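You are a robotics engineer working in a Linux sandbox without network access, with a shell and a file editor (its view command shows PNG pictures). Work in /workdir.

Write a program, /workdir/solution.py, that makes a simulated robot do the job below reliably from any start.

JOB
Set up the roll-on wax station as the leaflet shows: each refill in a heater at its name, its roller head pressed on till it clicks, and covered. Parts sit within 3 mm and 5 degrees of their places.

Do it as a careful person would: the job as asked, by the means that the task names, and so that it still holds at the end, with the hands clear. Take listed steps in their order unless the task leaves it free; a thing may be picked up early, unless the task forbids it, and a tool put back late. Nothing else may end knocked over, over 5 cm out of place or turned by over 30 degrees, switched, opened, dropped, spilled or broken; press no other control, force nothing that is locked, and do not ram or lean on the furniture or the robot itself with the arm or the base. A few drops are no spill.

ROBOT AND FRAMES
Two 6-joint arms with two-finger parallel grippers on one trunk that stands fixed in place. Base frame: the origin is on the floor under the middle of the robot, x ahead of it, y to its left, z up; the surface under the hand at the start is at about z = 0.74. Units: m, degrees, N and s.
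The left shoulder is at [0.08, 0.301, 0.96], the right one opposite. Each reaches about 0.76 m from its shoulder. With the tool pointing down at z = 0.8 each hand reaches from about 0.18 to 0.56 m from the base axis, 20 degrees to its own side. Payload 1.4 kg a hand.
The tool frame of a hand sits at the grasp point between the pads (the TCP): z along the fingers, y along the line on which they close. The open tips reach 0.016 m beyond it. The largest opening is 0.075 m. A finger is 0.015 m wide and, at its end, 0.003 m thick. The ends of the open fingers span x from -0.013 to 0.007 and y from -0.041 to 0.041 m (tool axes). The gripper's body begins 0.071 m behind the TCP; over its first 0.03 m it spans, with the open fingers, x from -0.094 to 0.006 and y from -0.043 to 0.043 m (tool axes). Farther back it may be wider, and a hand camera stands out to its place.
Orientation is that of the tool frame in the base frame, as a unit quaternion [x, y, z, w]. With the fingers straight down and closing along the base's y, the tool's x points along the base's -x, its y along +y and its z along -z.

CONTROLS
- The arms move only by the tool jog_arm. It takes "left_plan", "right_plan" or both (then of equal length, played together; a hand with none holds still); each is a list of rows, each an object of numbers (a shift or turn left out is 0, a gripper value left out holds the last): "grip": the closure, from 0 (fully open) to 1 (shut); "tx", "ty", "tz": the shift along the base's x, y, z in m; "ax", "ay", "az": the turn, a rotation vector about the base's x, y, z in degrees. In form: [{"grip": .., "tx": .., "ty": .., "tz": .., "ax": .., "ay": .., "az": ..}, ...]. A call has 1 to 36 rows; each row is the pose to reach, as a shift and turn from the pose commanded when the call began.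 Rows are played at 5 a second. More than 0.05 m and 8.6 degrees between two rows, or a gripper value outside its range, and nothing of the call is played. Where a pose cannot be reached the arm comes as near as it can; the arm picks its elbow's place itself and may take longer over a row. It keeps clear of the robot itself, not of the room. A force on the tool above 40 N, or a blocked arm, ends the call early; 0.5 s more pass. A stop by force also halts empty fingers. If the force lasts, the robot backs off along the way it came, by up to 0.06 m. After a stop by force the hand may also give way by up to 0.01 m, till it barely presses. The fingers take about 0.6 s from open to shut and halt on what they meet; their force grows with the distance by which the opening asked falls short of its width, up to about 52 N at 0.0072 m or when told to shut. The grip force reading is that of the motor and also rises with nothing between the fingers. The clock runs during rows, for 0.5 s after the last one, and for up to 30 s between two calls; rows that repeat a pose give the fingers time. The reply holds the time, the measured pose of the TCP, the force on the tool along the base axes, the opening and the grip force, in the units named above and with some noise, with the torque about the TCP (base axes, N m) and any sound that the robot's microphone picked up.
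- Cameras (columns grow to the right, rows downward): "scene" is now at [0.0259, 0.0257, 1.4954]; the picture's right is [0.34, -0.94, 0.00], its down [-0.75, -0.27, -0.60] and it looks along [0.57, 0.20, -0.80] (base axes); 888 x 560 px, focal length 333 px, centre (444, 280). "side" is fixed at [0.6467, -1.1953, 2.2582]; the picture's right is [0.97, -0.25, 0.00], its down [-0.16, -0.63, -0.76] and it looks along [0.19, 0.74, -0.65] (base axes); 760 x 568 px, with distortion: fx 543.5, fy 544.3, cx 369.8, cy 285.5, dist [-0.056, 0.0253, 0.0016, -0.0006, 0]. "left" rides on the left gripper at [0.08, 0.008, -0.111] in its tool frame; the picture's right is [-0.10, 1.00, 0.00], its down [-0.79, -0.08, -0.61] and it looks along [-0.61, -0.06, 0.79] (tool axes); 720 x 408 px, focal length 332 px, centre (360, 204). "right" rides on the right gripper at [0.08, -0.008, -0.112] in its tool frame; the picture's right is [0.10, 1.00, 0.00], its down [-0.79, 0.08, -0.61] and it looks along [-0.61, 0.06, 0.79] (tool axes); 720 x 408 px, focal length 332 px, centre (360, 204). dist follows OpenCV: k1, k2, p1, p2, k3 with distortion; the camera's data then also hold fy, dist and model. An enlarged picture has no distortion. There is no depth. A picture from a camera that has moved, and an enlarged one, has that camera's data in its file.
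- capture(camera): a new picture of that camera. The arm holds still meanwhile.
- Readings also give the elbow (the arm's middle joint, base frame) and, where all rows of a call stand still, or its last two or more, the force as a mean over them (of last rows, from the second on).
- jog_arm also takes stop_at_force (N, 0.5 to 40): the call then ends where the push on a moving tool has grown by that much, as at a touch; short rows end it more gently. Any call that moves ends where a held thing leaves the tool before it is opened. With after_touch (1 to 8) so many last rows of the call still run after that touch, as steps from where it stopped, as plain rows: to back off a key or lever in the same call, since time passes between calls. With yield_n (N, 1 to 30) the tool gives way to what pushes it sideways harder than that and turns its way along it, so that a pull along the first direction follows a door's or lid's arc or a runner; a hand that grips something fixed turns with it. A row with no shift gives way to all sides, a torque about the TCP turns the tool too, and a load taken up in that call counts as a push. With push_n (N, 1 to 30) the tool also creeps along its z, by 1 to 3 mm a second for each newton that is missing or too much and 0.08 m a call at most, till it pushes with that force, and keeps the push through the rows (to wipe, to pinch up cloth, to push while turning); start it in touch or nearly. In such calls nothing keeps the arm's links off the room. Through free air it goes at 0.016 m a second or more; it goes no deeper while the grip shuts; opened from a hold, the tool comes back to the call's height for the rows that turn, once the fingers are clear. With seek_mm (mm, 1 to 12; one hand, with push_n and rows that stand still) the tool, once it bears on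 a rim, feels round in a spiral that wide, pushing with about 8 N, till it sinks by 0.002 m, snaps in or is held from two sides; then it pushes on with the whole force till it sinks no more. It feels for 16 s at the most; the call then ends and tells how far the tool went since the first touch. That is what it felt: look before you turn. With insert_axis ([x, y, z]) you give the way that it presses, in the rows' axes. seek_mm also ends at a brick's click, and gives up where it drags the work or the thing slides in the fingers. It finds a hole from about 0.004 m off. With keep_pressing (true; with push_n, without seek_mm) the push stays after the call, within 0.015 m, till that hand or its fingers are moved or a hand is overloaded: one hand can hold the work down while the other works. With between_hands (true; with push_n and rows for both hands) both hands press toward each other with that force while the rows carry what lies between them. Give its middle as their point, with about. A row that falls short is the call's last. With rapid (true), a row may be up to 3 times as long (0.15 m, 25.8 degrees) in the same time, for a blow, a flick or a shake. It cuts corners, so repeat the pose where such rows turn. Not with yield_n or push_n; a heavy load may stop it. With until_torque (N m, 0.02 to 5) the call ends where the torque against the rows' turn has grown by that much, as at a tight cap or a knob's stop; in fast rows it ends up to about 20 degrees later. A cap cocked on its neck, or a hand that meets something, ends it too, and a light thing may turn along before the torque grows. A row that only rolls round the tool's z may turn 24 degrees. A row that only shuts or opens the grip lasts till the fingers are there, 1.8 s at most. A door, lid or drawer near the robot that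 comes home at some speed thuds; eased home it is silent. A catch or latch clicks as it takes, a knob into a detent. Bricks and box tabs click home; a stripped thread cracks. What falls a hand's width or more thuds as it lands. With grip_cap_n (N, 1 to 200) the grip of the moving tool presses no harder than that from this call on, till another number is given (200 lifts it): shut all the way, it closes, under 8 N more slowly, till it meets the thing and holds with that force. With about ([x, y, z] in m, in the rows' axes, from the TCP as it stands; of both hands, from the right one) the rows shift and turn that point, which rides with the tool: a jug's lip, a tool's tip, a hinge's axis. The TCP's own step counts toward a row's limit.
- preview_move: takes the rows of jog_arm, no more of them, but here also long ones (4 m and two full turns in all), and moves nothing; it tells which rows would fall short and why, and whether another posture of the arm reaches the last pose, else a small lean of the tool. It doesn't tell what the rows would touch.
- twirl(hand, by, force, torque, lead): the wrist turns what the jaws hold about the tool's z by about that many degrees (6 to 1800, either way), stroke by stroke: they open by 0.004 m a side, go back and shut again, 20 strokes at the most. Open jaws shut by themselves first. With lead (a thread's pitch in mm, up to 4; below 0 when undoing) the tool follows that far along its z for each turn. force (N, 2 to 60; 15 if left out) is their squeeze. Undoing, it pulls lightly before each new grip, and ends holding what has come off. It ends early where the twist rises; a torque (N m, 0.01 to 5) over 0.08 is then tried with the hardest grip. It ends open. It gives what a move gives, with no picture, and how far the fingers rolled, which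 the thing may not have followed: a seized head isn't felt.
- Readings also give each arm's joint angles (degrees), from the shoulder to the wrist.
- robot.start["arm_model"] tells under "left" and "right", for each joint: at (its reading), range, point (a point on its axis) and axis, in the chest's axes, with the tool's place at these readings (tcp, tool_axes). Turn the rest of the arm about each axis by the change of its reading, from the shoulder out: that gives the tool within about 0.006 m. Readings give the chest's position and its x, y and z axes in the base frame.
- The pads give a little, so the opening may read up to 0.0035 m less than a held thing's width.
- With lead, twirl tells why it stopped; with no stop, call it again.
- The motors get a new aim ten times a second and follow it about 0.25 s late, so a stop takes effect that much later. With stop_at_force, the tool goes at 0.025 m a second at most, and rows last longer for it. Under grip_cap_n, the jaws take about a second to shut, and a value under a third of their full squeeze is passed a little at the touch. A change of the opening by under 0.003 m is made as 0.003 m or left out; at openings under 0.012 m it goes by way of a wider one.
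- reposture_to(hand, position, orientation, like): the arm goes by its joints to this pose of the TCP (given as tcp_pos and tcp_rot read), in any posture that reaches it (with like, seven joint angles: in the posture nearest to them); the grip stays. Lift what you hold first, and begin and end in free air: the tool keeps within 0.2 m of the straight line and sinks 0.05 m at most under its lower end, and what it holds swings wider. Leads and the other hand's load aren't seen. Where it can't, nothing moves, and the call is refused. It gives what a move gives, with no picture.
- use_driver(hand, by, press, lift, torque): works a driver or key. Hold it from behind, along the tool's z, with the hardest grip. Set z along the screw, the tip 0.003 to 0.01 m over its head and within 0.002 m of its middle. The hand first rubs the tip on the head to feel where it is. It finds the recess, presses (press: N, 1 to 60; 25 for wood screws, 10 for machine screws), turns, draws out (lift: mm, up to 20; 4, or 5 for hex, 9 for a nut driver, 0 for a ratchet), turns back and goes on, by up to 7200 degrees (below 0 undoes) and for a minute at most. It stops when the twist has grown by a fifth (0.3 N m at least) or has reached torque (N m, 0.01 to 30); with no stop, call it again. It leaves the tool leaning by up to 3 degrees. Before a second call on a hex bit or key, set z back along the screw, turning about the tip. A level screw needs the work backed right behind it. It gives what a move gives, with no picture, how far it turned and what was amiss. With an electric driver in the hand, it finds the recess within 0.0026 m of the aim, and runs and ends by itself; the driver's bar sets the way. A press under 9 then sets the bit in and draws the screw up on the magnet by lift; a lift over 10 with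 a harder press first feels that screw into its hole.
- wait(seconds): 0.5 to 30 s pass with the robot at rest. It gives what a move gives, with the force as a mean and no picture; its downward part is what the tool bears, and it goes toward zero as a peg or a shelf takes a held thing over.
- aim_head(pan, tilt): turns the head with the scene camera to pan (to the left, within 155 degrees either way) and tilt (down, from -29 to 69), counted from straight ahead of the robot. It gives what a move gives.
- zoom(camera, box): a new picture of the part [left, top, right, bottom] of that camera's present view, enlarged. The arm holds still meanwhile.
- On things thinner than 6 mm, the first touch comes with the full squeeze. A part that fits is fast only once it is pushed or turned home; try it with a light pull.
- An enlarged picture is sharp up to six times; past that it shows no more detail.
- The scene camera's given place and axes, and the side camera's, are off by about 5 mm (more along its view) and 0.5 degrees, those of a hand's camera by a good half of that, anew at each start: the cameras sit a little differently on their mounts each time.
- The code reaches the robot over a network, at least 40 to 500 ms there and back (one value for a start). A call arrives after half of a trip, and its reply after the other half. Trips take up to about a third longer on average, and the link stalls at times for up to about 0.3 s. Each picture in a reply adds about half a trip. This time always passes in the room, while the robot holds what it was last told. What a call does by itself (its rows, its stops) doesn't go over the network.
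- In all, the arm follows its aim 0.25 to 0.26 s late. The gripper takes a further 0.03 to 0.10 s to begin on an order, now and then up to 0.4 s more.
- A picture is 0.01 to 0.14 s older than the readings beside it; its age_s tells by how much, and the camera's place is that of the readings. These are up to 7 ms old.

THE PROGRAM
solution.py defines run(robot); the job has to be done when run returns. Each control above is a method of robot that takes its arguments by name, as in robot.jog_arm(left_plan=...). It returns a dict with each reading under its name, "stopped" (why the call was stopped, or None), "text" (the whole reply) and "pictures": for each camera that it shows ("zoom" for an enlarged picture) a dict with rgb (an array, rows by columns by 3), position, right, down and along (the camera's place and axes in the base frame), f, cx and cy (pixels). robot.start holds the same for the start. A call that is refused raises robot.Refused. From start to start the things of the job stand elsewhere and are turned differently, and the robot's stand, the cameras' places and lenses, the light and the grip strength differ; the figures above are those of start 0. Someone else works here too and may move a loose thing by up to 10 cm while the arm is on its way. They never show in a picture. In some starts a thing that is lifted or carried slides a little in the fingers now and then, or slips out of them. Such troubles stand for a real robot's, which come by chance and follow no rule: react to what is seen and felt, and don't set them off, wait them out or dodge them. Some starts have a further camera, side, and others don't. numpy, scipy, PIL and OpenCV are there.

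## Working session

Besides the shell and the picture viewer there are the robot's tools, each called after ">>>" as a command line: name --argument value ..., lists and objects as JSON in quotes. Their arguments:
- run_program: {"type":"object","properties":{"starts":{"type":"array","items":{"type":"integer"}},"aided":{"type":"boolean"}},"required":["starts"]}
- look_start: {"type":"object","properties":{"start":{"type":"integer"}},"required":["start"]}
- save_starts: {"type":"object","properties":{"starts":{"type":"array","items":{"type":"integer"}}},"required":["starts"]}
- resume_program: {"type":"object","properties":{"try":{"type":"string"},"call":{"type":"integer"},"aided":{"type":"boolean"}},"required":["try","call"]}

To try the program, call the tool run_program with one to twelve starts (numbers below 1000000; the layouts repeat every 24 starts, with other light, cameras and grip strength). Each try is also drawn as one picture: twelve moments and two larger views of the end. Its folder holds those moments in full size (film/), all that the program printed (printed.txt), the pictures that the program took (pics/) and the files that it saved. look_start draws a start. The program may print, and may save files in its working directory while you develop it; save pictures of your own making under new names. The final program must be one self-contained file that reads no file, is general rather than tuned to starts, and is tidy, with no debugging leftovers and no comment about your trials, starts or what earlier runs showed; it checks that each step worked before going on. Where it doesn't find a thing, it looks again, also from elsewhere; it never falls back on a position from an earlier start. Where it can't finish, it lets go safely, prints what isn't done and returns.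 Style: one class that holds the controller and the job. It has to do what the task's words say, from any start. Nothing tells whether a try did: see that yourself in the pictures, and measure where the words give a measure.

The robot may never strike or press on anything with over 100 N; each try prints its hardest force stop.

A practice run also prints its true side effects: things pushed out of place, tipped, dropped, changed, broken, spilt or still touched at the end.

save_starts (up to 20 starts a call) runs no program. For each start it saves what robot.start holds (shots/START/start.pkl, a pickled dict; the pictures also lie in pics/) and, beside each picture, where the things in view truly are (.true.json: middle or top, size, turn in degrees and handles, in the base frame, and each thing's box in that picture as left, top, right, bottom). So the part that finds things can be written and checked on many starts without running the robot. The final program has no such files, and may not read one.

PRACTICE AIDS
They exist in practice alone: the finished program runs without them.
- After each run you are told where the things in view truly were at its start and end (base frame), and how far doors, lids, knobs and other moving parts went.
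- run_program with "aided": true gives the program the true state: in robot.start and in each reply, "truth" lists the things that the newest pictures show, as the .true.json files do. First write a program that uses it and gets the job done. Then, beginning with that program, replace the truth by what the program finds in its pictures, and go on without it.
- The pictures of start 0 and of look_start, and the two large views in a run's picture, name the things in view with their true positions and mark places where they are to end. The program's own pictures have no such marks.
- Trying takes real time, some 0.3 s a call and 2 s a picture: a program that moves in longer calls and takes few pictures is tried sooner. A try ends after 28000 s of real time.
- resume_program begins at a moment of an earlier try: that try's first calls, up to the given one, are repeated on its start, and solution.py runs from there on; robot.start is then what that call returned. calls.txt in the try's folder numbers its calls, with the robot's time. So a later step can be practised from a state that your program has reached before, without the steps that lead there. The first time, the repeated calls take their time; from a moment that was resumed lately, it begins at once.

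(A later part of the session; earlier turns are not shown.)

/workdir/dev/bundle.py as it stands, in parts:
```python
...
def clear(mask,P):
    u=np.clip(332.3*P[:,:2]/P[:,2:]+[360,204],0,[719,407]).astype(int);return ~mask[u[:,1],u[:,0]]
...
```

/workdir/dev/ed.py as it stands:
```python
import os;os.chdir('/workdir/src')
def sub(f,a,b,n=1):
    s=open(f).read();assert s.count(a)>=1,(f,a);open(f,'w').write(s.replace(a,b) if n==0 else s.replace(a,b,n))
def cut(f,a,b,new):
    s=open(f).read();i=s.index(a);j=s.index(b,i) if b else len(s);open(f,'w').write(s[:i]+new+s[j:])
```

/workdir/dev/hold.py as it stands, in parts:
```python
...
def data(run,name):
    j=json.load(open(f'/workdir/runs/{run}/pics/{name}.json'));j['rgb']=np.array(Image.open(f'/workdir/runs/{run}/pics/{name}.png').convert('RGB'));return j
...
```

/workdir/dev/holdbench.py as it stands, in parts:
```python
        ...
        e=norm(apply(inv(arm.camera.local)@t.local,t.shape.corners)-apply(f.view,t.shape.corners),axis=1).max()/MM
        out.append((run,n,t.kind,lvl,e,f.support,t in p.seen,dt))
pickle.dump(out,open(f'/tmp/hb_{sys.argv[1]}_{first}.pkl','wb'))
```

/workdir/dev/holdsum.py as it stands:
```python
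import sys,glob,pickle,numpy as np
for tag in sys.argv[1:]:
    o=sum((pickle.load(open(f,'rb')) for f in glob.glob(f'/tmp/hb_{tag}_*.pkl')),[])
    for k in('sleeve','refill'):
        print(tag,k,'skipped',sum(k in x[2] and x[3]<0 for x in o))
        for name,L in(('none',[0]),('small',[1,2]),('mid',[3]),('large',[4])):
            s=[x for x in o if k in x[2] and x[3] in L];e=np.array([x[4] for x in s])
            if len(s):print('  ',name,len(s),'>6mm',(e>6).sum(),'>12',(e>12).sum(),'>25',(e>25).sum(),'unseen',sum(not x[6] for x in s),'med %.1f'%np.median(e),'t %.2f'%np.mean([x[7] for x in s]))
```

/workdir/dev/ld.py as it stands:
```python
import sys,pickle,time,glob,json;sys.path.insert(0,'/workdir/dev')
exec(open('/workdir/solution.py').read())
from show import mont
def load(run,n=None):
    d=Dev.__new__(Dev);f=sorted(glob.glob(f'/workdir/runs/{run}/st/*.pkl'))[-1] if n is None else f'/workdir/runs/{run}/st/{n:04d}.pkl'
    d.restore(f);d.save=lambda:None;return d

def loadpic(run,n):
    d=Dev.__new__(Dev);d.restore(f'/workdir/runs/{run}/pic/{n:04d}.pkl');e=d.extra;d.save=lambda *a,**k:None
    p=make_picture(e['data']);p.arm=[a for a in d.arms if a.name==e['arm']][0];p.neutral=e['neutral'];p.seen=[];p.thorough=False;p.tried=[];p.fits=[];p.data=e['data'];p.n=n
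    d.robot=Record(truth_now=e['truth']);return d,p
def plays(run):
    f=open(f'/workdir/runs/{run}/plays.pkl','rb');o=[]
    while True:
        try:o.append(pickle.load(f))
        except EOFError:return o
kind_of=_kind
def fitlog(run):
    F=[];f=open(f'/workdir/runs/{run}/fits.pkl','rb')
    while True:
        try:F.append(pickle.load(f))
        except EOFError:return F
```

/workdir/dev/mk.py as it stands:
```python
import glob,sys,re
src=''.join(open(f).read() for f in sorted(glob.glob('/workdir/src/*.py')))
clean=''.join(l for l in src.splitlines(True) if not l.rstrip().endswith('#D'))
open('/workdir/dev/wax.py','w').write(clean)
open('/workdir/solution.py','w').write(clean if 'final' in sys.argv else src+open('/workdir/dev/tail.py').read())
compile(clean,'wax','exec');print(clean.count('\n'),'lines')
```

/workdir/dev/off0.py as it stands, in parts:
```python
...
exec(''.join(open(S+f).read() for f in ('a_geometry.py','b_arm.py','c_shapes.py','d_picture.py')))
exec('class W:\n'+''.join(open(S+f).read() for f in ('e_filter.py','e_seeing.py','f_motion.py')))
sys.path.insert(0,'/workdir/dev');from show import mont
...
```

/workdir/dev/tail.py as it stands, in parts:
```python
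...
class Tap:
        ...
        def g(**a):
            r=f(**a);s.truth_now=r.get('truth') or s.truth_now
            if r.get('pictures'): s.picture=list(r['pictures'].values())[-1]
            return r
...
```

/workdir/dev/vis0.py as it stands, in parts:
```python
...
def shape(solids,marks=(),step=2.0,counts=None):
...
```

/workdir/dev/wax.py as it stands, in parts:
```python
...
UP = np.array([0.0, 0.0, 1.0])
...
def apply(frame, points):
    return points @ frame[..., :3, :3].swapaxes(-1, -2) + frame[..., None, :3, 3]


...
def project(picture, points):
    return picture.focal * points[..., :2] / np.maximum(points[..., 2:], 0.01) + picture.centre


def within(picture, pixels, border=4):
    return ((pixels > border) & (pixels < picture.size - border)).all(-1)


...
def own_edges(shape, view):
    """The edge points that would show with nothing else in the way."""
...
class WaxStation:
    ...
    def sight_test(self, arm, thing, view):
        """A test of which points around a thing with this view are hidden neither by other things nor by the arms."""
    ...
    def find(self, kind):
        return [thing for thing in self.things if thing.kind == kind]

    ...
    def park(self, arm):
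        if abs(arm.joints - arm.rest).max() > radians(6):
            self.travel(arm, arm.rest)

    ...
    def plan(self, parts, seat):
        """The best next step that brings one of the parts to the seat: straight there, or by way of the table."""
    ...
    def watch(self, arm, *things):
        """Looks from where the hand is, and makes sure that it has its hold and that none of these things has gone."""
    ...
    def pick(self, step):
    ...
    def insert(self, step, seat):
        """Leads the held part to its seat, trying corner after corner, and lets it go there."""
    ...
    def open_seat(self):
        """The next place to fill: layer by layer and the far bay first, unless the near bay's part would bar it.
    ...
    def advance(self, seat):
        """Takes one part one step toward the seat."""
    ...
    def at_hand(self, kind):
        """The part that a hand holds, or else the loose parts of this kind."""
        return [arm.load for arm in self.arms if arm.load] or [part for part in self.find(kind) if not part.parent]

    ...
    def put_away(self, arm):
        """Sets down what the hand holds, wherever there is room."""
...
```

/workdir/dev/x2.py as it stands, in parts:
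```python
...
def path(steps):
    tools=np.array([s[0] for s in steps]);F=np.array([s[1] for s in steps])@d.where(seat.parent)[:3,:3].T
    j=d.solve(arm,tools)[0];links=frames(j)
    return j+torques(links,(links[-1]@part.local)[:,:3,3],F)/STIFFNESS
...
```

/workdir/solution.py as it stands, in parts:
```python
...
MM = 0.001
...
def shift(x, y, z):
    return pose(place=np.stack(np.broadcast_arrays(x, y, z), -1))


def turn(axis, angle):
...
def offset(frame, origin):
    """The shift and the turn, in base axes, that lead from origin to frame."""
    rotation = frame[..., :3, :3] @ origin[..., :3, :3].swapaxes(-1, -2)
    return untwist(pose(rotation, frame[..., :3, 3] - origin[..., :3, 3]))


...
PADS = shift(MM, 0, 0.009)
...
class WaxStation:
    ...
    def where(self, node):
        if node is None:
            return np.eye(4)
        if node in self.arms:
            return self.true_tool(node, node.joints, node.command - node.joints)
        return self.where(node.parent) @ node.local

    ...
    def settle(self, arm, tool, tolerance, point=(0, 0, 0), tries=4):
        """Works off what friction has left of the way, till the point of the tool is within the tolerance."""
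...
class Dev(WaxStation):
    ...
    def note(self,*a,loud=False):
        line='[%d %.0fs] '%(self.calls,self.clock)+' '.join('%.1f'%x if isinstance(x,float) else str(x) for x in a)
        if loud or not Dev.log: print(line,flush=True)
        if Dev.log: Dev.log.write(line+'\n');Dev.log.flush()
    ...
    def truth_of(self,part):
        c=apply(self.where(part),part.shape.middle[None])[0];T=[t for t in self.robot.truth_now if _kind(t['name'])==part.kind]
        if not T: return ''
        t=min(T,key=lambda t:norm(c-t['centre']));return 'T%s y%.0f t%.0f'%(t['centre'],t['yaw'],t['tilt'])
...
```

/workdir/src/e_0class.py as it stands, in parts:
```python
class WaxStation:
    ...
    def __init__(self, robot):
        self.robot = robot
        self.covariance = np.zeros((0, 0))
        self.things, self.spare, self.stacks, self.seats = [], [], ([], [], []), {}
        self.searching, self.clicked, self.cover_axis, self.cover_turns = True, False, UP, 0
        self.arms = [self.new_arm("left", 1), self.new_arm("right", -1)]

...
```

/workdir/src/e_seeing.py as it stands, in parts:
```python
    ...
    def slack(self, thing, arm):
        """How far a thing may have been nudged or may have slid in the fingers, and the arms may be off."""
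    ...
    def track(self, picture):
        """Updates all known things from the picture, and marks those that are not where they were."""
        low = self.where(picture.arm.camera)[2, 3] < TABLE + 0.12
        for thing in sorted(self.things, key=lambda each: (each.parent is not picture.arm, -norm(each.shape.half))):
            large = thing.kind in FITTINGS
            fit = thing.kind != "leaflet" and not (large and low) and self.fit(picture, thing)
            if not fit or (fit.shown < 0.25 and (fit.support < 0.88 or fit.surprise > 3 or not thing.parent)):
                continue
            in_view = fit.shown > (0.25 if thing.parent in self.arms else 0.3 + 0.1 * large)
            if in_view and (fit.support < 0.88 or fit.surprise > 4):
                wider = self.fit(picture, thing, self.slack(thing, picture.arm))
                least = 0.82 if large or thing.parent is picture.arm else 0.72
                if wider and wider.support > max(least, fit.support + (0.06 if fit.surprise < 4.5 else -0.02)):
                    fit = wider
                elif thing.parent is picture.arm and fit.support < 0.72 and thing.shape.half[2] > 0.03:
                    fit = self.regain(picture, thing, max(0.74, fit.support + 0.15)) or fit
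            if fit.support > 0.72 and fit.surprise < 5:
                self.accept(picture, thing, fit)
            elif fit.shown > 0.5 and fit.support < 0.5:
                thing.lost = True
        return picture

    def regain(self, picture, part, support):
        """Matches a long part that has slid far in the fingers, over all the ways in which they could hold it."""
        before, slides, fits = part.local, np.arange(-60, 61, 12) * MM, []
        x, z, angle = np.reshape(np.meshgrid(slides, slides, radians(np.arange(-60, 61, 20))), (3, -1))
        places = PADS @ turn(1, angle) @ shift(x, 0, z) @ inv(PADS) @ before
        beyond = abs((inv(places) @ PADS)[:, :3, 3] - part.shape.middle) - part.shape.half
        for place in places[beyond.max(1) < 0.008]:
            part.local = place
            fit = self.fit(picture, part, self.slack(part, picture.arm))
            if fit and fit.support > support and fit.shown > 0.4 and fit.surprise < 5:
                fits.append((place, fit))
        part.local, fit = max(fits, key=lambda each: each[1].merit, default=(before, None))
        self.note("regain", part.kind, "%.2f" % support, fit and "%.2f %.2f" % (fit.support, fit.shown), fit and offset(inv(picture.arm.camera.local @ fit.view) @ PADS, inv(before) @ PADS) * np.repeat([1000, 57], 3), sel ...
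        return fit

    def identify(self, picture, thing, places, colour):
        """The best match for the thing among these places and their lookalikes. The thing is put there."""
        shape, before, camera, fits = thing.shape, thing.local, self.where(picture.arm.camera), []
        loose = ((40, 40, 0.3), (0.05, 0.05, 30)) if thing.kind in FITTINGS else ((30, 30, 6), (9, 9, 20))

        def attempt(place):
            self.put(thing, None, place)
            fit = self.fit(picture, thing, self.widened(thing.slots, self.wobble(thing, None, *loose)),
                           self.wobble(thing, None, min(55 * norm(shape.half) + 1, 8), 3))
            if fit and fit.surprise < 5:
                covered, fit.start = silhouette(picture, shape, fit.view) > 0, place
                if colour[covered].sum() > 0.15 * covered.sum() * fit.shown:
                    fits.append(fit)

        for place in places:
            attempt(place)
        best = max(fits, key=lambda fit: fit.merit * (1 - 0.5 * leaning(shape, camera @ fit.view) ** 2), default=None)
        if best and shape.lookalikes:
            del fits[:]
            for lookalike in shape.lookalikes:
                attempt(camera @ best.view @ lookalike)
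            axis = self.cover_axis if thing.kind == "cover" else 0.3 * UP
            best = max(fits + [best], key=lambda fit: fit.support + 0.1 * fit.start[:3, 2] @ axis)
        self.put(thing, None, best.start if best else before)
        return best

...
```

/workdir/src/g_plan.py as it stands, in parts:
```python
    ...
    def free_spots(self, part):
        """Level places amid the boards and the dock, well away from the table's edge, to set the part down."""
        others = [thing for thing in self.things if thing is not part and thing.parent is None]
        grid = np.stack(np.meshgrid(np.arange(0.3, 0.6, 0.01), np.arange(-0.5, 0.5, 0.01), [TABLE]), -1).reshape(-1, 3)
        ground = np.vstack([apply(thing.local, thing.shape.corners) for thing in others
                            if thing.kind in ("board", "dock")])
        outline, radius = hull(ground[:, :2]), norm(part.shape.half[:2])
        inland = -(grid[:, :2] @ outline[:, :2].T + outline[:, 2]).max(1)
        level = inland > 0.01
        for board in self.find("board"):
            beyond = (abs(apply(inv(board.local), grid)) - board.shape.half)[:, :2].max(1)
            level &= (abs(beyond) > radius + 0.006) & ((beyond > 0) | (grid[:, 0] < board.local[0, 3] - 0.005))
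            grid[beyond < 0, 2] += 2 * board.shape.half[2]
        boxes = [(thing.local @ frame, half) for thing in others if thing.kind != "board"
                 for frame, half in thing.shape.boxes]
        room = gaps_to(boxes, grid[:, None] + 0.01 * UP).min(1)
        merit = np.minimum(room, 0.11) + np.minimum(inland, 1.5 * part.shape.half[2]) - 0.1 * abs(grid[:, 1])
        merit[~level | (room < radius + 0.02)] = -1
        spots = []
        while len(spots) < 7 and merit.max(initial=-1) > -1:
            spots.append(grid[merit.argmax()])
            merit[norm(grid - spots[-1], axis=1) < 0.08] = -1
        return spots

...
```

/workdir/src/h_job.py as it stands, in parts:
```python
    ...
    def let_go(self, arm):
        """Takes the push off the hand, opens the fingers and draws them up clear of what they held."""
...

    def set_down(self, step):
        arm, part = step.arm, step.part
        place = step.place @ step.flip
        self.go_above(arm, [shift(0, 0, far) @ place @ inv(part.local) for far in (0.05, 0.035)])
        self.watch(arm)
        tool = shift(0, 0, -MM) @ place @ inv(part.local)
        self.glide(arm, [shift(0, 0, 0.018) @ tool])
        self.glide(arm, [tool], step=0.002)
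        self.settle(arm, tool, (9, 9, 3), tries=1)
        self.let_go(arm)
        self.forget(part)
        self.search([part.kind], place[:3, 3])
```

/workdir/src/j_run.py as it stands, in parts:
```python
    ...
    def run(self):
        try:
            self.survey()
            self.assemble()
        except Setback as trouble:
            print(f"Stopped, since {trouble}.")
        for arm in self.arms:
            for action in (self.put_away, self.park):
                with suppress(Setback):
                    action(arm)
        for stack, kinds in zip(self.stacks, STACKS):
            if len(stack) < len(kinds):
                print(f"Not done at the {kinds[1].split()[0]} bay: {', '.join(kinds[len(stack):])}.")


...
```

```bash
cd /workdir && sed -i 's|        e=norm(apply(inv(arm.camera.local)@t.local.*|        e=abs((inv(f.view)@inv(arm.camera.local)@t.local)[2,3])/MM;e2=norm(apply(inv(arm.camera.local)@t.local,t.shape.corners)-apply(f.view,t.shape.corners),axis=1).max()/MM|; s|t in p.seen,dt))|t in p.seen,dt,e2))|' dev/holdbench.py && sed -i "s|'unseen'|'corner>12',sum(x[8]>12 for x in s),'unseen'|; s|'>6mm',(e>6)|'>4mm',(e>4)|" dev/holdsum.py && sed -i "s|exec(open('/workdir/solution.py').read())|import os;exec(open(os.environ.get('SOL','/workdir/solution.py')).read())|" dev/ld.py && cp solution.py /tmp/sol_old.py && cd src && python3 - <<'E'
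exec(open('/workdir/dev/ed.py').read())
sub('e_seeing.py','''                if wider and wider.support > max(least, fit.support + (0.06 if fit.surprise < 4.5 else -0.02)):
                    fit = wider
                elif thing.parent is picture.arm and fit.support < 0.72 and thing.shape.half[2] > 0.03:
                    fit = self.regain(picture, thing, max(0.74, fit.support + 0.15)) or fit
''','''                if wider and wider.support > max(least, fit.support + (0.06 if fit.surprise < 4.5 else -0.02)):
                    fit = wider
                if thing.parent is picture.arm and thing.shape.half[2] > 0.03:
                    fit = self.regain(picture, thing, fit)
''')
s=open('e_seeing.py').read()
a=s.index('    def regain(');b=s.index('    def identify(')
s=s[:a]+'''    def regain(self, picture, part, fit):
        """The best match for a long part that may have slid in the fingers.

        Where the given match is poor, all ways of holding the part are tried. Its long edges fit wherever it is
        along its length, so the places along that are always compared.
        """
        before = part.local  #D
        if fit.support < 0.72:
            slides = np.arange(-60, 61, 12) * MM
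            x, z, angle = np.reshape(np.meshgrid(slides, slides, radians(np.arange(-60, 61, 20))), (3, -1))
            holds = PADS @ turn(1, angle) @ shift(x, 0, z) @ inv(PADS) @ part.local
            fit = self.better_hold(picture, part, holds, fit, max(0.74, fit.support + 0.15))
        holds = picture.arm.camera.local @ fit.view @ shift(0, 0, np.arange(-60, 61, 4) * MM)
        fit = self.better_hold(picture, part, holds, fit, max(0.74, fit.support - 0.05))
        part.local is before or self.note("regain", part.kind, "%.2f %.2f" % (fit.support, fit.shown), offset(inv(picture.arm.camera.local @ fit.view) @ PADS, inv(before) @ PADS) * np.repeat([1000, 57], 3), self.truth_of(part))  #D
        return fit

    def better_hold(self, picture, part, holds, fit, support):
        """Gives a held part the one of these holds that matches best, if that is clearly better than the fit."""
        best, merit = part.local, fit.merit + 4
        beyond = abs((inv(holds) @ PADS)[:, :3, 3] - part.shape.middle) - part.shape.half
        for hold in holds[beyond.max(1) < 0.008]:
            part.local = hold
            rival = self.fit(picture, part, self.slack(part, picture.arm))
            if rival and rival.merit > merit and rival.support > support and rival.shown > 0.4 and rival.surprise < 5:
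                best, fit, merit = hold, rival, rival.merit
        part.local = best
        return fit

'''+s[b:]
open('e_seeing.py','w').write(s)
E
cd .. && python3 dev/mk.py && cp solution.py /tmp/sol_new.py; rm /tmp/hb_*; export OMP_NUM_THREADS=1 OPENBLAS_NUM_THREADS=1; (SOL=/tmp/sol_old.py python3 dev/holdbench.py old 0 4 & SOL=/tmp/sol_new.py python3 dev/holdbench.py new 0 4; wait); python3 dev/holdsum.py old new
```

```text
2024 lines
Still running in the background as job /tmp/bash_jobs.1000/6f436bada989 (pid 12644).
```

```bash
cat /tmp/bash_jobs.1000/6f436bada989/std{out,err}
```

```text
2024 lines
old sleeve skipped 3
   none 67 >4mm 0 >12 0 >25 0 corner>12 0 unseen 0 med 0.1 t 0.04
   small 134 >4mm 7 >12 0 >25 0 corner>12 0 unseen 3 med 0.4 t 0.30
   mid 67 >4mm 2 >12 0 >25 0 corner>12 5 unseen 6 med 0.3 t 2.99
   large 24 >4mm 1 >12 1 >25 0 corner>12 2 unseen 1 med 0.2 t 6.03
old refill skipped 0
   none 63 >4mm 0 >12 0 >25 0 corner>12 0 unseen 0 med 0.4 t 0.03
   small 126 >4mm 7 >12 0 >25 0 corner>12 1 unseen 3 med 0.6 t 0.11
   mid 63 >4mm 5 >12 0 >25 0 corner>12 5 unseen 3 med 0.6 t 2.14
   large 20 >4mm 2 >12 0 >25 0 corner>12 3 unseen 1 med 0.7 t 5.87
new sleeve skipped 3
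   none 67 >4mm 0 >12 0 >25 0 corner>12 0 unseen 0 med 0.1 t 0.21
   small 134 >4mm 5 >12 0 >25 0 corner>12 1 unseen 3 med 0.3 t 0.70
   mid 67 >4mm 0 >12 0 >25 0 corner>12 2 unseen 3 med 0.2 t 3.47
   large 24 >4mm 0 >12 0 >25 0 corner>12 1 unseen 0 med 0.2 t 6.50
new refill skipped 0
   none 63 >4mm 0 >12 0 >25 0 corner>12 0 unseen 0 med 0.4 t 0.07
   small 126 >4mm 1 >12 1 >25 1 corner>12 2 unseen 1 med 0.3 t 0.40
   mid 63 >4mm 0 >12 0 >25 0 corner>12 1 unseen 0 med 0.4 t 2.57
   large 20 >4mm 2 >12 1 >25 1 corner>12 3 unseen 1 med 0.7 t 6.32
```

```bash
cd /workdir && cat > /tmp/b.py <<'E'
import sys;sys.path.insert(0,'/workdir/dev')
from ld import *
o=pickle.load(open('/tmp/hb_new_0.pkl','rb'))
bad=[x for x in o if x[3]>=0 and (x[4]>4 or x[8]>12)]
for x in bad:print(x[:4],np.round(x[4:],2))
ims=[]
for run,n in sorted({x[:2] for x in bad if x[4]>12}):
    d,p=loadpic(run,n);arm=p.arm;t=arm.load;d.things=[t];d.__class__=WaxStation;f=d.fit(p,t);ref=arm.camera.local@f.view;out=[];best=None
    for dz in range(-12,70,4):
        t.local=ref@shift(0,0,dz*MM);g=d.fit(p,t,d.slack(t,arm))
        if g:
            z=(inv(f.view)@g.view)[2,3]*1e3;out.append('%.0f s%.2f m%.0f'%(z,g.support,g.merit))
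            if z>12 and (best is None or g.merit>best.merit):best=g
    print(run,n,' | '.join(out))
    for v in(f.view,best.view):
        im=p.data['rgb'][...,::-1].copy();idx=own_edges(t.shape,v);pts=apply(v,t.shape.points[idx]);ok=d.sight_test(arm,t,v)(pts)
        for q,k in zip(project(p,pts),ok):cv2.circle(im,tuple(q.round().astype(int).tolist()),1,(255,0,0) if k else (0,0,255),-1)
        ims.append(im[:330,170:550])
cv2.imwrite('/tmp/m.png',np.hstack(ims))
E
python3 /tmp/b.py
```

```text
('043_start76', 259, 'rose refill', 1) [ 2.   0.8  1.   4.7 14.8]
('043_start76', 259, 'rose refill', 4) [ 1.2  0.8  1.   5.8 14.6]
('044_start78', 141, 'sleeve', 3) [ 0.9  0.9  0.   0.6 15.6]
('044_start79', 104, 'sleeve', 2) [4.2 0.9 1.  0.  6.4]
('044_start79', 127, 'sleeve', 1) [4.3 0.8 1.  0.6 5.2]
('044_start79', 228, 'rose refill', 4) [ 7.9  0.9  0.   0.4 57.7]
('044_start80', 150, 'sleeve', 1) [5.  0.9 0.  0.7 7.4]
('046_start17', 153, 'sleeve', 1) [ 2.8  0.9  1.   0.5 16.3]
('046_start17', 153, 'sleeve', 2) [4.1 0.9 1.  0.5 5.2]
('051_start45', 118, 'sleeve', 3) [ 3.   0.9  0.   6.  13.8]
('051_start45', 118, 'sleeve', 4) [ 1.6  0.9  1.   6.3 39.2]
('051_start45', 211, 'aloe refill', 4) [36.   0.9  1.   0.5 37.5]
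('054_start38', 108, 'sleeve', 2) [5.7 0.9 1.  0.  8.3]
('054_start46', 160, 'aloe refill', 1) [30.3  0.9  1.   0.5 31.4]
('054_start46', 160, 'aloe refill', 3) [ 1.9  0.9  1.   0.5 12. ]
051_start45 211 -4 s0.76 m35 | -1 s0.88 m56 | -1 s0.88 m57 | -0 s0.87 m55 | 0 s0.86 m54 | -1 s0.87 m56 | -1 s0.88 m57 | 29 s0.74 m35 | 29 s0.75 m35 | 32 s0.69 m16 | 27 s0.78 m40 | 38 s0.79 m32 | 36 s0.75 m24 | 37 s0.68 m21 | 45 s0.74 m19 | 43 s0.77 m22 | 46 s0.76 m21 | 53 s0.77 m20 | 59 s0.74 m17 | 59 s0.73 m16 | 65 s0.72 m14
054_start46 160 -4 s0.76 m32 | -0 s0.90 m51 | -2 s0.89 m44 | 3 s0.71 m27 | 15 s0.82 m38 | 15 s0.80 m39 | 14 s0.76 m38 | 16 s0.82 m40 | 6 s0.81 m39 | 23 s0.80 m35 | 23 s0.81 m38 | 30 s0.89 m37 | 42 s0.82 m22 | 38 s0.87 m26 | 35 s0.95 m29 | 41 s0.83 m23 | 43 s0.83 m22 | 48 s0.80 m19 | 52 s0.79 m17 | 58 s0.79 m16 | 77 s0.76 m11
```

View /tmp/m.png

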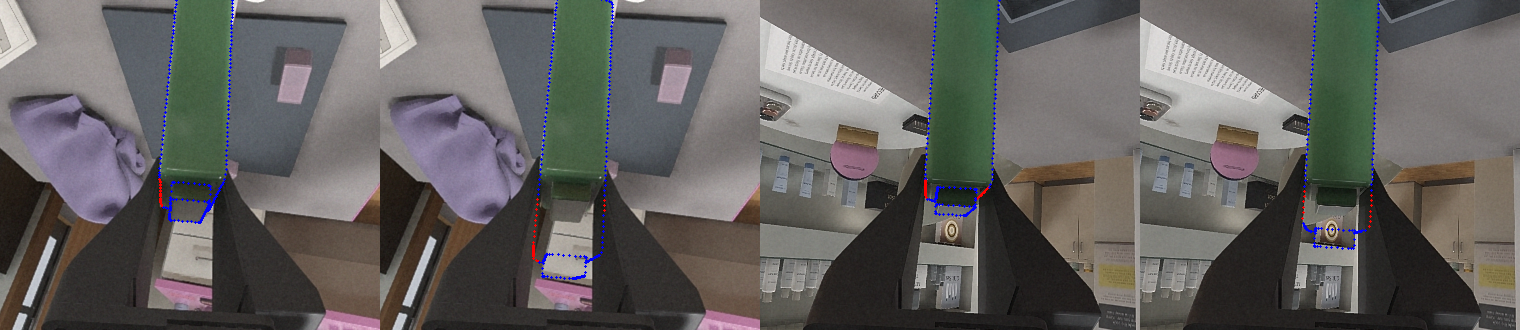

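```bash
cd /workdir/src && python3 - <<'E'
exec(open('/workdir/dev/ed.py').read())
s=open('e_seeing.py').read()
a=s.index('    def better_hold(');b=s.index('    def identify(')
s=s[:a]+'''    def better_hold(self, picture, part, holds, fit, support):
        """Gives a held part the one of these holds that matches best, if that is clearly better than the fit."""
        choices = [(self.hold_merit(picture, part, fit) + 4, part.local, fit)]
        beyond = abs((inv(holds) @ PADS)[:, :3, 3] - part.shape.middle) - part.shape.half
        for hold in holds[beyond.max(1) < 0.008]:
            part.local = hold
            rival = self.fit(picture, part, self.slack(part, picture.arm))
            if rival and rival.support > support and rival.shown > 0.4 and rival.surprise < 5:
                choices.append((self.hold_merit(picture, part, rival), hold, rival))
        _, part.local, fit = max(choices, key=lambda each: each[0])
        return fit

    def hold_merit(self, picture, part, fit):
        """The merit of a match, less the millimetres of the part's length that show another hue than the rest."""
        points = apply(fit.view, np.outer(np.arange(0.004, 2 * part.shape.half[2] - 0.01, MM), UP))
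        pixels = project(picture, points)
        shown = within(picture, pixels) & self.sight_test(picture.arm, part, fit.view)(points)
        columns, rows = pixels[shown].astype(int).T
        hues = picture.tone[rows, columns, 1:]
        return fit.merit - (len(hues) and (norm(hues - np.median(hues, 0), axis=1) > 0.18).sum())

'''+s[b:]
open('e_seeing.py','w').write(s)
sub('e_seeing.py','fit = self.better_hold(picture, part, holds, fit, max(0.74, fit.support - 0.05))','fit = self.better_hold(picture, part, holds, fit, 0.74)')
E
cd .. && python3 dev/mk.py && cp solution.py /tmp/sol_new.py; export OMP_NUM_THREADS=1 OPENBLAS_NUM_THREADS=1; sed -i "s|exec(open('/workdir/solution.py').read())|exec(open('/workdir/dev/wax.py').read())|" dev/hold.py; python3 dev/hold.py 2>&1 | sed 's/np.float64//g'; (SOL=/tmp/sol_new.py python3 dev/holdbench.py n2 0 8 & SOL=/tmp/sol_new.py python3 dev/holdbench.py n2 4 8; wait); python3 dev/holdsum.py n2
```

```text
2033 lines
210_right 1 0.0 [((0.93), 0.65, (3.6), 52)] True False [ 8.3  0.4  3.4  0.2 -1.8 -0. ]
212_right 28 0.6 [((0.75), 0.63, (6.1), 29), ((0.89), 0.68, (2.1), 49)] True False [14.6  0.2 -1.6  0.1 -4.1 -0.1]
217_right 1 0.0 [((0.91), 0.71, (0.8), 58)] True False [14.   0.4 -1.4  0.2 -4.1 -0.2]
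223_right 1 0.0 [((0.89), 0.65, (3.2), 47)] True False [13.6  0.2 -2.3  0.  -3.8 -0.1]
228_right 1 0.0 [((0.94), 0.62, (2.3), 51)] True False [12.5  0.  -2.6 -0.1 -3.6 -0.1]
234_right 1 0.0 [((0.9), 0.74, (2.6), 55)] True False [11.4  0.1 -2.9 -0.1 -3.4  0. ]
n2 sleeve skipped 3
   none 67 >4mm 0 >12 0 >25 0 corner>12 0 unseen 0 med 0.1 t 0.22
   small 134 >4mm 5 >12 0 >25 0 corner>12 1 unseen 3 med 0.3 t 0.72
   mid 67 >4mm 0 >12 0 >25 0 corner>12 2 unseen 3 med 0.2 t 3.52
   large 24 >4mm 0 >12 0 >25 0 corner>12 1 unseen 0 med 0.2 t 6.57
n2 refill skipped 0
   none 63 >4mm 0 >12 0 >25 0 corner>12 0 unseen 0 med 0.4 t 0.08
   small 126 >4mm 0 >12 0 >25 0 corner>12 1 unseen 1 med 0.3 t 0.43
   mid 63 >4mm 0 >12 0 >25 0 corner>12 1 unseen 0 med 0.4 t 2.64
   large 20 >4mm 2 >12 0 >25 0 corner>12 3 unseen 1 med 0.8 t 6.50
```

```bash
cd /workdir/src && python3 - <<'E'
exec(open('/workdir/dev/ed.py').read())
sub('h_job.py','''    def set_down(self, step):
        arm, part = step.arm, step.part
        place = step.place @ step.flip
''','''    def set_down(self, step):
        """Lowers the held part till it stands, lets it go and finds it anew. A spot where that fails is shunned."""
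        arm, part = step.arm, step.part
        place = step.place @ step.flip
        self.shunned.append(apply(place, part.shape.middle[None])[0, :2])
''')
sub('h_job.py','''        self.settle(arm, tool, (9, 9, 3), tries=1)
        self.let_go(arm)
''','''        if norm(offset(self.where(arm), tool)[:3]) < 0.02:
            self.settle(arm, tool, (9, 9, 3), tries=1)
        self.let_go(arm)
        self.shunned.clear()
''')
sub('g_plan.py','''        level = inland > 0.01
''','''        level = inland > 0.01
        for spot in self.shunned:
            level &= norm(grid[:, :2] - spot, axis=1) > 0.04
''')
sub('e_0class.py','''        self.things, self.spare, self.stacks, self.seats = [], [], ([], [], []), {}
''','''        self.things, self.spare, self.shunned, self.stacks, self.seats = [], [], [], ([], [], []), {}
''')
sub('j_run.py','''            for action in (self.put_away, self.park):
''','''            for action in [self.put_away] * 4 + [self.park]:
''')
E
cd .. && python3 dev/mk.py && sed -n 62,67p solution.py && sed -n 88,125p dev/tail.py
```

```text
2039 lines
def offset(frame, origin):
    """The shift and the turn, in base axes, that lead from origin to frame."""
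    rotation = frame[..., :3, :3] @ origin[..., :3, :3].swapaxes(-1, -2)
    return untwist(pose(rotation, frame[..., :3, 3] - origin[..., :3, 3]))


    def restore(self,path):
        class U(pickle.Unpickler):
            def persistent_load(s,k): return SHAPES[k]
        self.__dict__.update(U(open(path,'rb')).load())
        for a in self.arms:
            if len(a.error)==30: a.error=np.insert(a.error,24,[0,0,0]);a.slots=np.insert(a.slots,24,self.new_slots(np.eye(3)*9e-8))
    def plan(self,parts,seat):
        self.save();s=super().plan(parts,seat)
        self.note('plan',s.part.kind,np.round(self.where(s.part)[:3,3]*100),'up %.1f'%self.where(s.part)[2,2],s.arm.name,'FINAL' if s.final else 'stage %s'%np.round(s.place[:3,3]*100),'cost %.1f w%.0f'%(s.cost,s.width*1000),
            'tilt pick %.0f put %.0f'%tuple(np.degrees(np.arccos(-np.clip((P@s.grasp)[2,2],-1,1)))*-np.sign((P@s.grasp)[2,0]) for P in(self.where(s.part),s.place@s.flip)));return s
class Tap:
    def __init__(s,r): s.r=r;s.start=r.start;s.Refused=r.Refused;s.truth_now=[]
    def __getattr__(s,k):
        f=getattr(s.r,k)
        def g(**a):
            r=f(**a);s.truth_now=r.get('truth') or s.truth_now
            if r.get('pictures'): s.picture=list(r['pictures'].values())[-1]
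            return r
        return g
def run(robot):
    tap=Tap(robot);Dev.log=open('log.txt','w')
    if robot.start.get('clock',1)>0 and open('/workdir/dev/resume.txt').read().startswith('fresh'):
        tap.start=pickle.load(open(open('/workdir/dev/resume.txt').read().split()[1],'rb'));d=Dev(tap);d.call('wait',seconds=.5)
        for a in d.arms: a.command=a.joints.copy()
        for a in d.arms: o=a.opening;a.opening=.075;d.calibrate_mount(a);a.opening=o;a.adrift=True;d.anchor(a)
        d.calibrate_mount=lambda a:None
    elif robot.start.get('clock',1)>0:
        how=open('/workdir/dev/resume.txt').read().split();d=Dev.__new__(Dev);d.robot=tap;d.restore(how[0]);d.survey=lambda:None;exec(open('/workdir/dev/patch_old.py').read(),globals());patch(d)
        if len(how)>1: d.run=lambda:exec(open(how[1]).read(),dict(globals(),d=d))
    else: d=Dev(tap)
    try: d.run()
    except Exception: d.note(traceback.format_exc(limit=-3)[-400:],loud=True)
    d.flush();d.note('end',[len(s) for s in d.stacks],'cpu',time.process_time(),loud=True)
```

>>> run_program --starts '[101,125,12,113]' --aided true

```text
start 101: the program ran to its end; ended at 1002 s after 584 calls; force stops 0; side effects: none; picture: runs/061_start101/film.png
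truly, at the start (base frame, m): wax heater dock middle [0.551, -0.092, 0.759], turned -150.0 degrees; heater sleeve middle [0.507, 0.356, 0.798], turned -10.0 degrees; honey wax refill middle [0.609, -0.293, 0.807], turned -89.0 degrees; roller cover middle [0.561, 0.292, 0.76], turned 100.0 degrees; heater sleeve middle [0.581, 0.145, 0.798], turned 104.0 degrees; rose wax refill middle [0.565, -0.349, 0.807], turned 11.0 degrees; roller cover middle [0.492, 0.253, 0.76], turned -8.0 degrees; heater sleeve middle [0.504, 0.111, 0.798], turned 142.0 degrees; aloe wax refill middle [0.611, -0.463, 0.807], turned -89.0 degrees; roller cover middle [0.455, 0.204, 0.757], turned 168.0 degrees; wide roller head middle [0.552, -0.435, 0.759], turned 126.0 degrees; medium roller head middle [0.504, -0.295, 0.763], turned -89.0 degrees; narrow roller head middle [0.458, -0.344, 0.759], turned 101.0 degrees; left wax station board middle [0.584, 0.221, 0.744], turned -92.0 degrees; right wax station board middle [0.555, -0.379, 0.748], turned -89.0 degrees
truly, at the end (base frame, m): wax heater dock middle [0.551, -0.091, 0.759], turned -149.0 degrees; heater sleeve middle [0.482, -0.14, 0.804], turned -149.0 degrees; honey wax refill middle [0.626, -0.052, 0.825], turned -148.0 degrees; roller cover middle [0.626, -0.052, 0.902], turned 34.0 degrees; heater sleeve middle [0.554, -0.095, 0.804], turned 31.0 degrees; rose wax refill middle [0.554, -0.095, 0.825], turned 31.0 degrees; roller cover middle [0.554, -0.094, 0.902], turned 32.0 degrees; heater sleeve middle [0.626, -0.052, 0.804], turned 32.0 degrees; aloe wax refill middle [0.483, -0.141, 0.825], turned -149.0 degrees; roller cover middle [0.483, -0.141, 0.903], turned 32.0 degrees; wide roller head middle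 [0.626, -0.052, 0.893], turned -148.0 degrees; medium roller head middle [0.554, -0.095, 0.893], turned -148.0 degrees; narrow roller head middle [0.483, -0.141, 0.894], turned 32.0 degrees; right wax station board middle [0.554, -0.378, 0.748], turned -90.0 degrees
truly, parts that move: nail bar stool seat turns from 0 (shut) to 360 (open) degrees: 0 at the start, 0 to 0 on the way, 0 at the end
[357 642s] TROUBLE there is no room to lead the medium head in
[357 642s] SETBACK there is no room to lead the medium head in
[369 667s] SETBACK the medium head is not where it was
[584 1002s] end [4, 4, 4] cpu 240.4

start 125: the program ran to its end; ended at 1062 s after 590 calls; force stops 0; side effects: none; picture: runs/061_start125/film.png
truly, at the start (base frame, m): wax heater dock middle [0.551, -0.092, 0.759], turned -150.0 degrees; heater sleeve middle [0.507, 0.356, 0.798], turned -10.0 degrees; honey wax refill middle [0.609, -0.293, 0.807], turned -89.0 degrees; roller cover middle [0.561, 0.292, 0.76], turned 100.0 degrees; heater sleeve middle [0.581, 0.145, 0.798], turned 104.0 degrees; rose wax refill middle [0.565, -0.349, 0.807], turned 11.0 degrees; roller cover middle [0.492, 0.253, 0.76], turned -8.0 degrees; heater sleeve middle [0.504, 0.111, 0.798], turned 142.0 degrees; aloe wax refill middle [0.611, -0.463, 0.807], turned -89.0 degrees; roller cover middle [0.455, 0.204, 0.757], turned 168.0 degrees; wide roller head middle [0.552, -0.435, 0.759], turned 126.0 degrees; medium roller head middle [0.504, -0.295, 0.763], turned -89.0 degrees; narrow roller head middle [0.458, -0.344, 0.759], turned 101.0 degrees; right wax station board middle [0.555, -0.379, 0.748], turned -89.0 degrees; left wax station board middle [0.584, 0.221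, 0.744], turned -92.0 degrees
truly, at the end (base frame, m): wax heater dock middle [0.551, -0.091, 0.759], turned -149.0 degrees; heater sleeve middle [0.627, -0.054, 0.804], turned -149.0 degrees; honey wax refill middle [0.627, -0.054, 0.825], turned -149.0 degrees; roller cover middle [0.626, -0.054, 0.902], turned 31.0 degrees; heater sleeve middle [0.555, -0.096, 0.804], turned 31.0 degrees; rose wax refill middle [0.555, -0.095, 0.825], turned 31.0 degrees; roller cover middle [0.554, -0.096, 0.902], turned 31.0 degrees; heater sleeve middle [0.482, -0.14, 0.804], turned 31.0 degrees; aloe wax refill middle [0.483, -0.141, 0.825], turned 31.0 degrees; roller cover middle [0.482, -0.14, 0.902], turned 31.0 degrees; wide roller head middle [0.627, -0.054, 0.893], turned -149.0 degrees; medium roller head middle [0.555, -0.096, 0.893], turned -149.0 degrees; narrow roller head middle [0.483, -0.141, 0.893], turned 31.0 degrees; right wax station board middle [0.555, -0.379, 0.748], turned -89.0 degrees
truly, parts that move: nail bar stool seat turns from 0 (shut) to 360 (open) degrees: 0 at the start, 0 to 0 on the way, 0 at the end
[249 526s] SETBACK the aloe refill has slid in the fingers
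[267 563s] STOP stopped in row 5 (right hand): the held thing left the tool; the commanded pose is now the measured one
[267 563s] SETBACK the aloe refill has slipped from the fingers
[378 732s] STOP stopped in row 6 (right hand): the held thing left the tool; the commanded pose is now the measured one
[378 732s] PRESS TROUBLE the right arm was stopped in row 6 (right hand): the held thing left the tool; the commanded pose is now the measured one
[491 904s] STOP stopped in row 4 (right hand): the held thing left the tool; the commanded pose is now the measured one
[491 904s] PRESS TROUBLE the right arm was stopped in row 4 (right hand): the held thing left the tool; the commanded pose is now the measured one
[590 1062s] end [4, 4, 4] cpu 278.4

start 12: the program ran to its end; ended at 1146 s after 616 calls; force stops 0; side effects: none; picture: runs/061_start12/film.png
truly, at the start (base frame, m): wax heater dock middle [0.513, -0.073, 0.759], turned -85.0 degrees; heater sleeve middle [0.508, 0.205, 0.798], turned -109.0 degrees; honey wax refill middle [0.587, -0.275, 0.807], turned -90.0 degrees; roller cover middle [0.554, 0.37, 0.757], turned -38.0 degrees; heater sleeve middle [0.626, 0.313, 0.798], turned -107.0 degrees; rose wax refill middle [0.587, -0.36, 0.807], turned -90.0 degrees; roller cover middle [0.405, 0.236, 0.758], turned 141.0 degrees; heater sleeve middle [0.683, 0.046, 0.785], turned 67.0 degrees; aloe wax refill middle [0.587, -0.445, 0.807], turned -90.0 degrees; roller cover middle [0.52, 0.119, 0.76], turned -16.0 degrees; wide roller head middle [0.392, -0.424, 0.751], turned 57.0 degrees; medium roller head middle [0.532, -0.333, 0.759], turned -78.0 degrees; narrow roller head middle [0.424, -0.353, 0.759], turned -72.0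 degrees; left wax station board middle [0.532, 0.22, 0.744], turned -90.0 degrees; right wax station board middle [0.532, -0.36, 0.748], turned -90.0 degrees
truly, at the end (base frame, m): wax heater dock middle [0.513, -0.072, 0.759], turned -85.0 degrees; heater sleeve middle [0.525, -0.157, 0.804], turned 94.0 degrees; honey wax refill middle [0.511, 0.014, 0.825], turned -86.0 degrees; roller cover middle [0.511, 0.014, 0.903], turned -86.0 degrees; heater sleeve middle [0.518, -0.072, 0.804], turned -85.0 degrees; rose wax refill middle [0.518, -0.073, 0.825], turned -85.0 degrees; roller cover middle [0.524, -0.158, 0.902], turned 94.0 degrees; heater sleeve middle [0.512, 0.013, 0.804], turned 94.0 degrees; aloe wax refill middle [0.525, -0.158, 0.825], turned -86.0 degrees; roller cover middle [0.518, -0.072, 0.902], turned 96.0 degrees; wide roller head middle [0.51, 0.014, 0.894], turned 94.0 degrees; medium roller head middle [0.518, -0.073, 0.893], turned -84.0 degrees; narrow roller head middle [0.525, -0.158, 0.893], turned 94.0 degrees; right wax station board middle [0.532, -0.36, 0.748], turned -90.0 degrees; left wax station board middle [0.532, 0.22, 0.744], turned -90.0 degrees
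truly, parts that move: pink mailer left front ear turns from 90 (shut) to 0 (open) degrees: -0 at the start, -0 to -0 on the way, -0 at the end; pink mailer right front ear turns from 90 (shut) to 0 (open) degrees: -0 at the start, -0 to -0 on the way, -0 at the end; pink mailer front wall turns from 90 (shut) to 0 (open) degrees: 0 at the start, 0 to 0 on the way, 0 at the end
[616 1146s] end [4, 4, 4] cpu 318.1

start 113: the program ran to its end; ended at 1192 s after 598 calls; force stops 0; side effects: none; picture: runs/061_start113/film.png
truly, at the start (base frame, m): wax heater dock middle [0.496, 0.031, 0.759], turned -173.0 degrees; heater sleeve middle [0.545, 0.456, 0.798], turned -140.0 degrees; honey wax refill middle [0.541, -0.181, 0.807], turned -93.0 degrees; roller cover middle [0.412, 0.444, 0.76], turned -85.0 degrees; heater sleeve middle [0.606, 0.32, 0.798], turned -81.0 degrees; rose wax refill middle [0.48, -0.26, 0.807], turned -117.0 degrees; roller cover middle [0.423, 0.354, 0.76], turned -175.0 degrees; heater sleeve middle [0.305, 0.312, 0.757], turned -123.0 degrees; aloe wax refill middle [0.474, -0.348, 0.807], turned 86.0 degrees; roller cover middle [0.443, 0.235, 0.76], turned 140.0 degrees; wide roller head middle [0.429, -0.346, 0.763], turned -93.0 degrees; medium roller head middle [0.415, -0.166, 0.759], turned -161.0 degrees; narrow roller head middle [0.346, -0.291, 0.753], turned 167.0 degrees; right wax station board middle [0.482, -0.264, 0.748], turned -93.0 degrees; left wax station board middle [0.497, 0.337, 0.744], turned -97.0 degrees
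truly, at the end (base frame, m): wax heater dock middle [0.496, 0.031, 0.759], turned -173.0 degrees; heater sleeve middle [0.497, 0.025, 0.804], turned -173.0 degrees; honey wax refill middle [0.581, 0.037, 0.825], turned -173.0 degrees; roller cover middle [0.413, 0.014, 0.902], turned -173.0 degrees; heater sleeve middle [0.581, 0.036, 0.804], turned -173.0 degrees; rose wax refill middle [0.498, 0.026, 0.825], turned -173.0 degrees; roller cover middle [0.497, 0.025, 0.902], turned -172.0 degrees; heater sleeve middle [0.413, 0.015, 0.804], turned -173.0 degrees; aloe wax refill middle [0.413, 0.015, 0.825], turned 7.0 degrees; roller cover middle [0.581, 0.036, 0.903], turned -173.0 degrees; wide roller head middle [0.581, 0.037, 0.894], turned 7.0 degrees; medium roller head middle [0.498, 0.026, 0.893], turned -172.0 degrees; narrow roller head middle [0.413, 0.015, 0.893], turned 7.0 degrees; left wax station board middle [0.497, 0.337, 0.744], turned -97.0 degrees; right wax station board middle [0.482, -0.264, 0.748], turned -92.0 degrees
[205 442s] TROUBLE the right arm finds no free way
[205 442s] SETBACK the right arm finds no free way
[495 994s] TROUBLE the left arm does not reach
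[495 994s] SETBACK the left arm does not reach
[598 1192s] end [4, 4, 4] cpu 158.7
```

```bash
cd /workdir && grep -h "regain" runs/061_*/log.txt | cut -c1-210; echo; grep -n "^\[3[4-7][0-9] " runs/061_start101/log.txt | grep -v "right:\|left:\|zoom" | cut -c1-170 | grep "plan\|SETB\|TROUB\|pick" ; echo; grep "plan .*refill" runs/061_start101/log.txt | cut -c1-150; ls runs/061_start101/st | tr '\n' ' '; cat dev/patch_old.py; sed -n 14,46p dev/tail.py | cut -c1-200
```

```text
[112 282s] regain sleeve 0.87 0.78 [-0.   0.6  0.3  2.9  0.  -0.1] T[0.553, -0.095, 0.805] y31 t1
[181 399s] regain sleeve 0.86 0.96 [-0.3 -1.5 -1.8 -5.4  1.4 -0.8] T[0.409, 0.009, 0.854] y-173 t4
[189 414s] regain sleeve 0.83 0.82 [-0.4  1.2 -2.  -3.7  0.6 -0.5] T[0.412, 0.012, 0.811] y-173 t2
[181 454s] regain sleeve 0.92 0.65 [-0.1 -0.7  1.2 -4.5 -0.5 -1.3] T[0.519, 0.255, 0.806] y0 t95
[249 526s] regain aloe refill 0.91 0.88 [-0.4 -0.8 28.7 -1.8  0.9 -0.9] T[0.604, -0.459, 0.821] y-88 t4

256:[342 623s] plan medium head [ 50. -30.  75.] up 1.0 right FINAL cost 0.7 w25 tilt pick 8 put 20
265:[357 642s] TROUBLE there is no room to lead the medium head in
266:[357 642s] SETBACK there is no room to lead the medium head in
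268:[358 645s] plan medium head [55. -9. 97.] up 1.0 right stage [44. -3. 75.] cost 3.0 w25 tilt pick 27 put 1
273:[367 662s] plan medium head [44. -3. 74.] up 1.0 right FINAL cost 1.5 w25 tilt pick 34 put 35
274:[369 667s] SETBACK the medium head is not where it was
279:[374 673s] plan medium head [50.  3. 74.] up 1.0 right FINAL cost 1.5 w25 tilt pick 34 put 35

[150 335s] plan honey refill [ 60. -29.  75.] up 1.0 right stage [43. -4. 74.] cost 3.4 w49 tilt pick 22 put 20
[174 378s] plan honey refill [43. -4. 74.] up 1.0 right FINAL cost 1.5 w25 tilt pick 45 put 45
[204 417s] plan rose refill [ 56. -35.  75.] up 1.0 right FINAL cost 0.8 w25 tilt pick 30 put 30
[231 452s] plan aloe refill [ 61. -46.  75.] up 1.0 right FINAL cost 2.2 w49 tilt pick 31 put 30
0060.pkl 0090.pkl 0118.pkl 0150.pkl 0174.pkl 0204.pkl 0231.pkl 0257.pkl 0280.pkl 0300.pkl 0342.pkl 0358.pkl 0367.pkl 0374.pkl 0411.pkl 0433.pkl 0454.pkl 0492.pkl 0521.pkl 0549.pkl def patch(d):
    if not hasattr(d,'clicked'): d.clicked=False
    for s in d.seats.values():
        if not hasattr(s,'pressed'): s.pressed=0
        if np.ndim(s.penalty) and s.penalty.shape[-1] not in (1,len(grasps(s.kind).tools)): s.penalty=0
    for t in d.things:
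        if np.ndim(t.penalty) and t.kind not in FITTINGS and t.penalty.shape[-1] not in (1,len(grasps(t.kind).tools)): t.penalty=np.zeros((2,1))
    for a in d.arms:
        side=a.side
        a.rest=inverse(shift(0.24, 0.14 * side, 0.08) @ turn(2, radians(-27 * side)) @ turn(1, radians(-45)) @ DOWN)[0]
    return d
_patch0=patch
def patch(d):
    _patch0(d)
    if not hasattr(d,'cover_axis'): d.cover_axis=UP
    for a in d.arms:
        if not hasattr(a,'adrift'): a.adrift=False;a.angles=None
    return d
_patch1=patch
def patch(d):
    _patch1(d)
    d.seats={}
    for bay,st in enumerate(d.stacks):
        for t in st:
            if not hasattr(t,'home'): t.home=shift(*((BAYS[bay]*MM,6*MM) if t.kind=='sleeve' else (0,0)),look_up(FITS,t.parent.kind).seat*MM)@turn(2,np.pi*(t.local[0,0]<0))
    return d

_patch2=patch
def patch(d):
    _patch2(d)
    for a in d.arms:
        if not hasattr(a,'misses'): a.misses=0
    return d
_patch3=patch
def patch(d):
    _patch3(d)
    if not hasattr(d,'cover_turns'): d.cover_turns=0
    return d
class Dev(WaxStation):
    calls=0;clock=0;last=None;log=None
    def note(self,*a,loud=False):
        line='[%d %.0fs] '%(self.calls,self.clock)+' '.join('%.1f'%x if isinstance(x,float) else str(x) for x in a)
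        if loud or not Dev.log: print(line,flush=True)
        if Dev.log: Dev.log.write(line+'\n');Dev.log.flush()
    def call(self,control,**k):
        r=super().call(control,**k);self.calls+=1;self.clock=r.get('clock',0)
        if r['stopped']: self.note('STOP',r['stopped'][:110],loud=True)
        snd=[l for l in r['text'].split('\n') if any(w in l for w in('sound','click','thud','short','heard'))]
        if snd: self.note('TEXT',snd,{k:v for k,v in r.items() if 'heard' in k})
        return r
    def play(self,arm,commands,opening=None,**o):
        who=[f.name for f in traceback.extract_stack(limit=5)]
        if arm.load and 'go_above' in who and len(commands)>8:
            hit=[x for x in DROPS if x[0] in arm.load.kind and x[2] in who]
            if hit:
                DROPS.remove(hit[0]);n=max(1,int(len(commands)*hit[0][1]));self.note('PRACTICE DROP',hit[0],loud=True)
                super().play(arm,commands[:n],opening=arm.opening+.012);super().play(arm,[arm.command]*3,opening=0)
        return super().play(arm,commands,opening,**o)
    def pick(self,step):
        super().pick(step);part,arm=step.part,step.arm;foot=self.where(part)[:3,3]
        if step.skew: self.note('PINCHED',np.degrees(step.skew),step.width/MM,arm.opening/MM,untwist(inv(PADS)@part.local@step.grasp@PADS)*np.repeat([1000,57],3),self.truth_of(part),loud=True)
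        for x in [x for x in DROPS if x[0] in part.kind and x[2]=='dock' and step.final][:1]:
            DROPS.remove(x);dock=self.find('dock')[0];dock.local=shift(*x[1][:2],0)@dock.local@turn(2,radians(x[1][2]));self.note('PRACTICE DOCK SHIFT',x,loud=True)
        hit=[x for x in DROPS if x[0] in part.kind and x[2]=='tip' and norm((foot-arm.base[:3,3])[:2])>x[3] and self.where(part)[2,2]>.9]
        if hit:
            DROPS.remove(hit[0]);radial=unit((foot-arm.base[:3,3])*[1,1,0])
            self.glide(arm,[pose(place=foot-.03*UP)@twist(np.r_[0,0,0,radial*radians(hit[0][1])])@pose(place=-foot)@self.where(arm)])
            self.unload(arm);self.grip(arm,OPENING);self.lift(arm,.08);part.lost=True;raise Setback('PRACTICE TIP')
    def played(self,arm,path,r):
        n=arm.name
        if Dev.log: pickle.dump(dict(n=self.calls,arm=n,path=path,q=arm.joints,load=arm.load and arm.load.kind,F=r[n+'_ft_force'],T=r[n+'_torque'],mean=r.get(n+'_mean force'),stopped=r['stopped'],who=
```

```bash
cd /workdir && cat >> dev/patch_old.py <<'E'
_patch4=patch
def patch(d):
    _patch4(d)
    if not hasattr(d,'shunned'): d.shunned=[]
    return d
E
cat > dev/x7.py <<'E'
seat=d.open_seat();step=d.plan(d.at_hand(seat.kind),seat);d.pick(step);arm,part=step.arm,step.part
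good=part.local.copy();part.local=good@shift(0,0,.039)
try: d.watch(arm)
except Setback as e: d.note('A',e,loud=True)
d.note('A: hold error after a look',(inv(good)@part.local)[:3,3]*1e3,loud=True)
part.local=good@shift(0,0,.039);d.watch=lambda *a:None
d.put_away(arm);del d.watch
d.note('B: load',arm.load and arm.load.kind,[(np.round(t.local[:3,3],3),d.truth_of(t)) for t in d.find(seat.kind)],loud=True)
d.advance(seat);d.note('C',[len(s) for s in d.stacks],loud=True)
for a in d.arms:d.park(a)
E
echo "/workdir/runs/061_start101/st/0174.pkl /workdir/dev/x7.py" > dev/resume.txt; grep -c . runs/061_start101/calls.txt; sed -n 174p runs/061_start101/calls.txt
```

```text
584
174 379.1 s zoom
```

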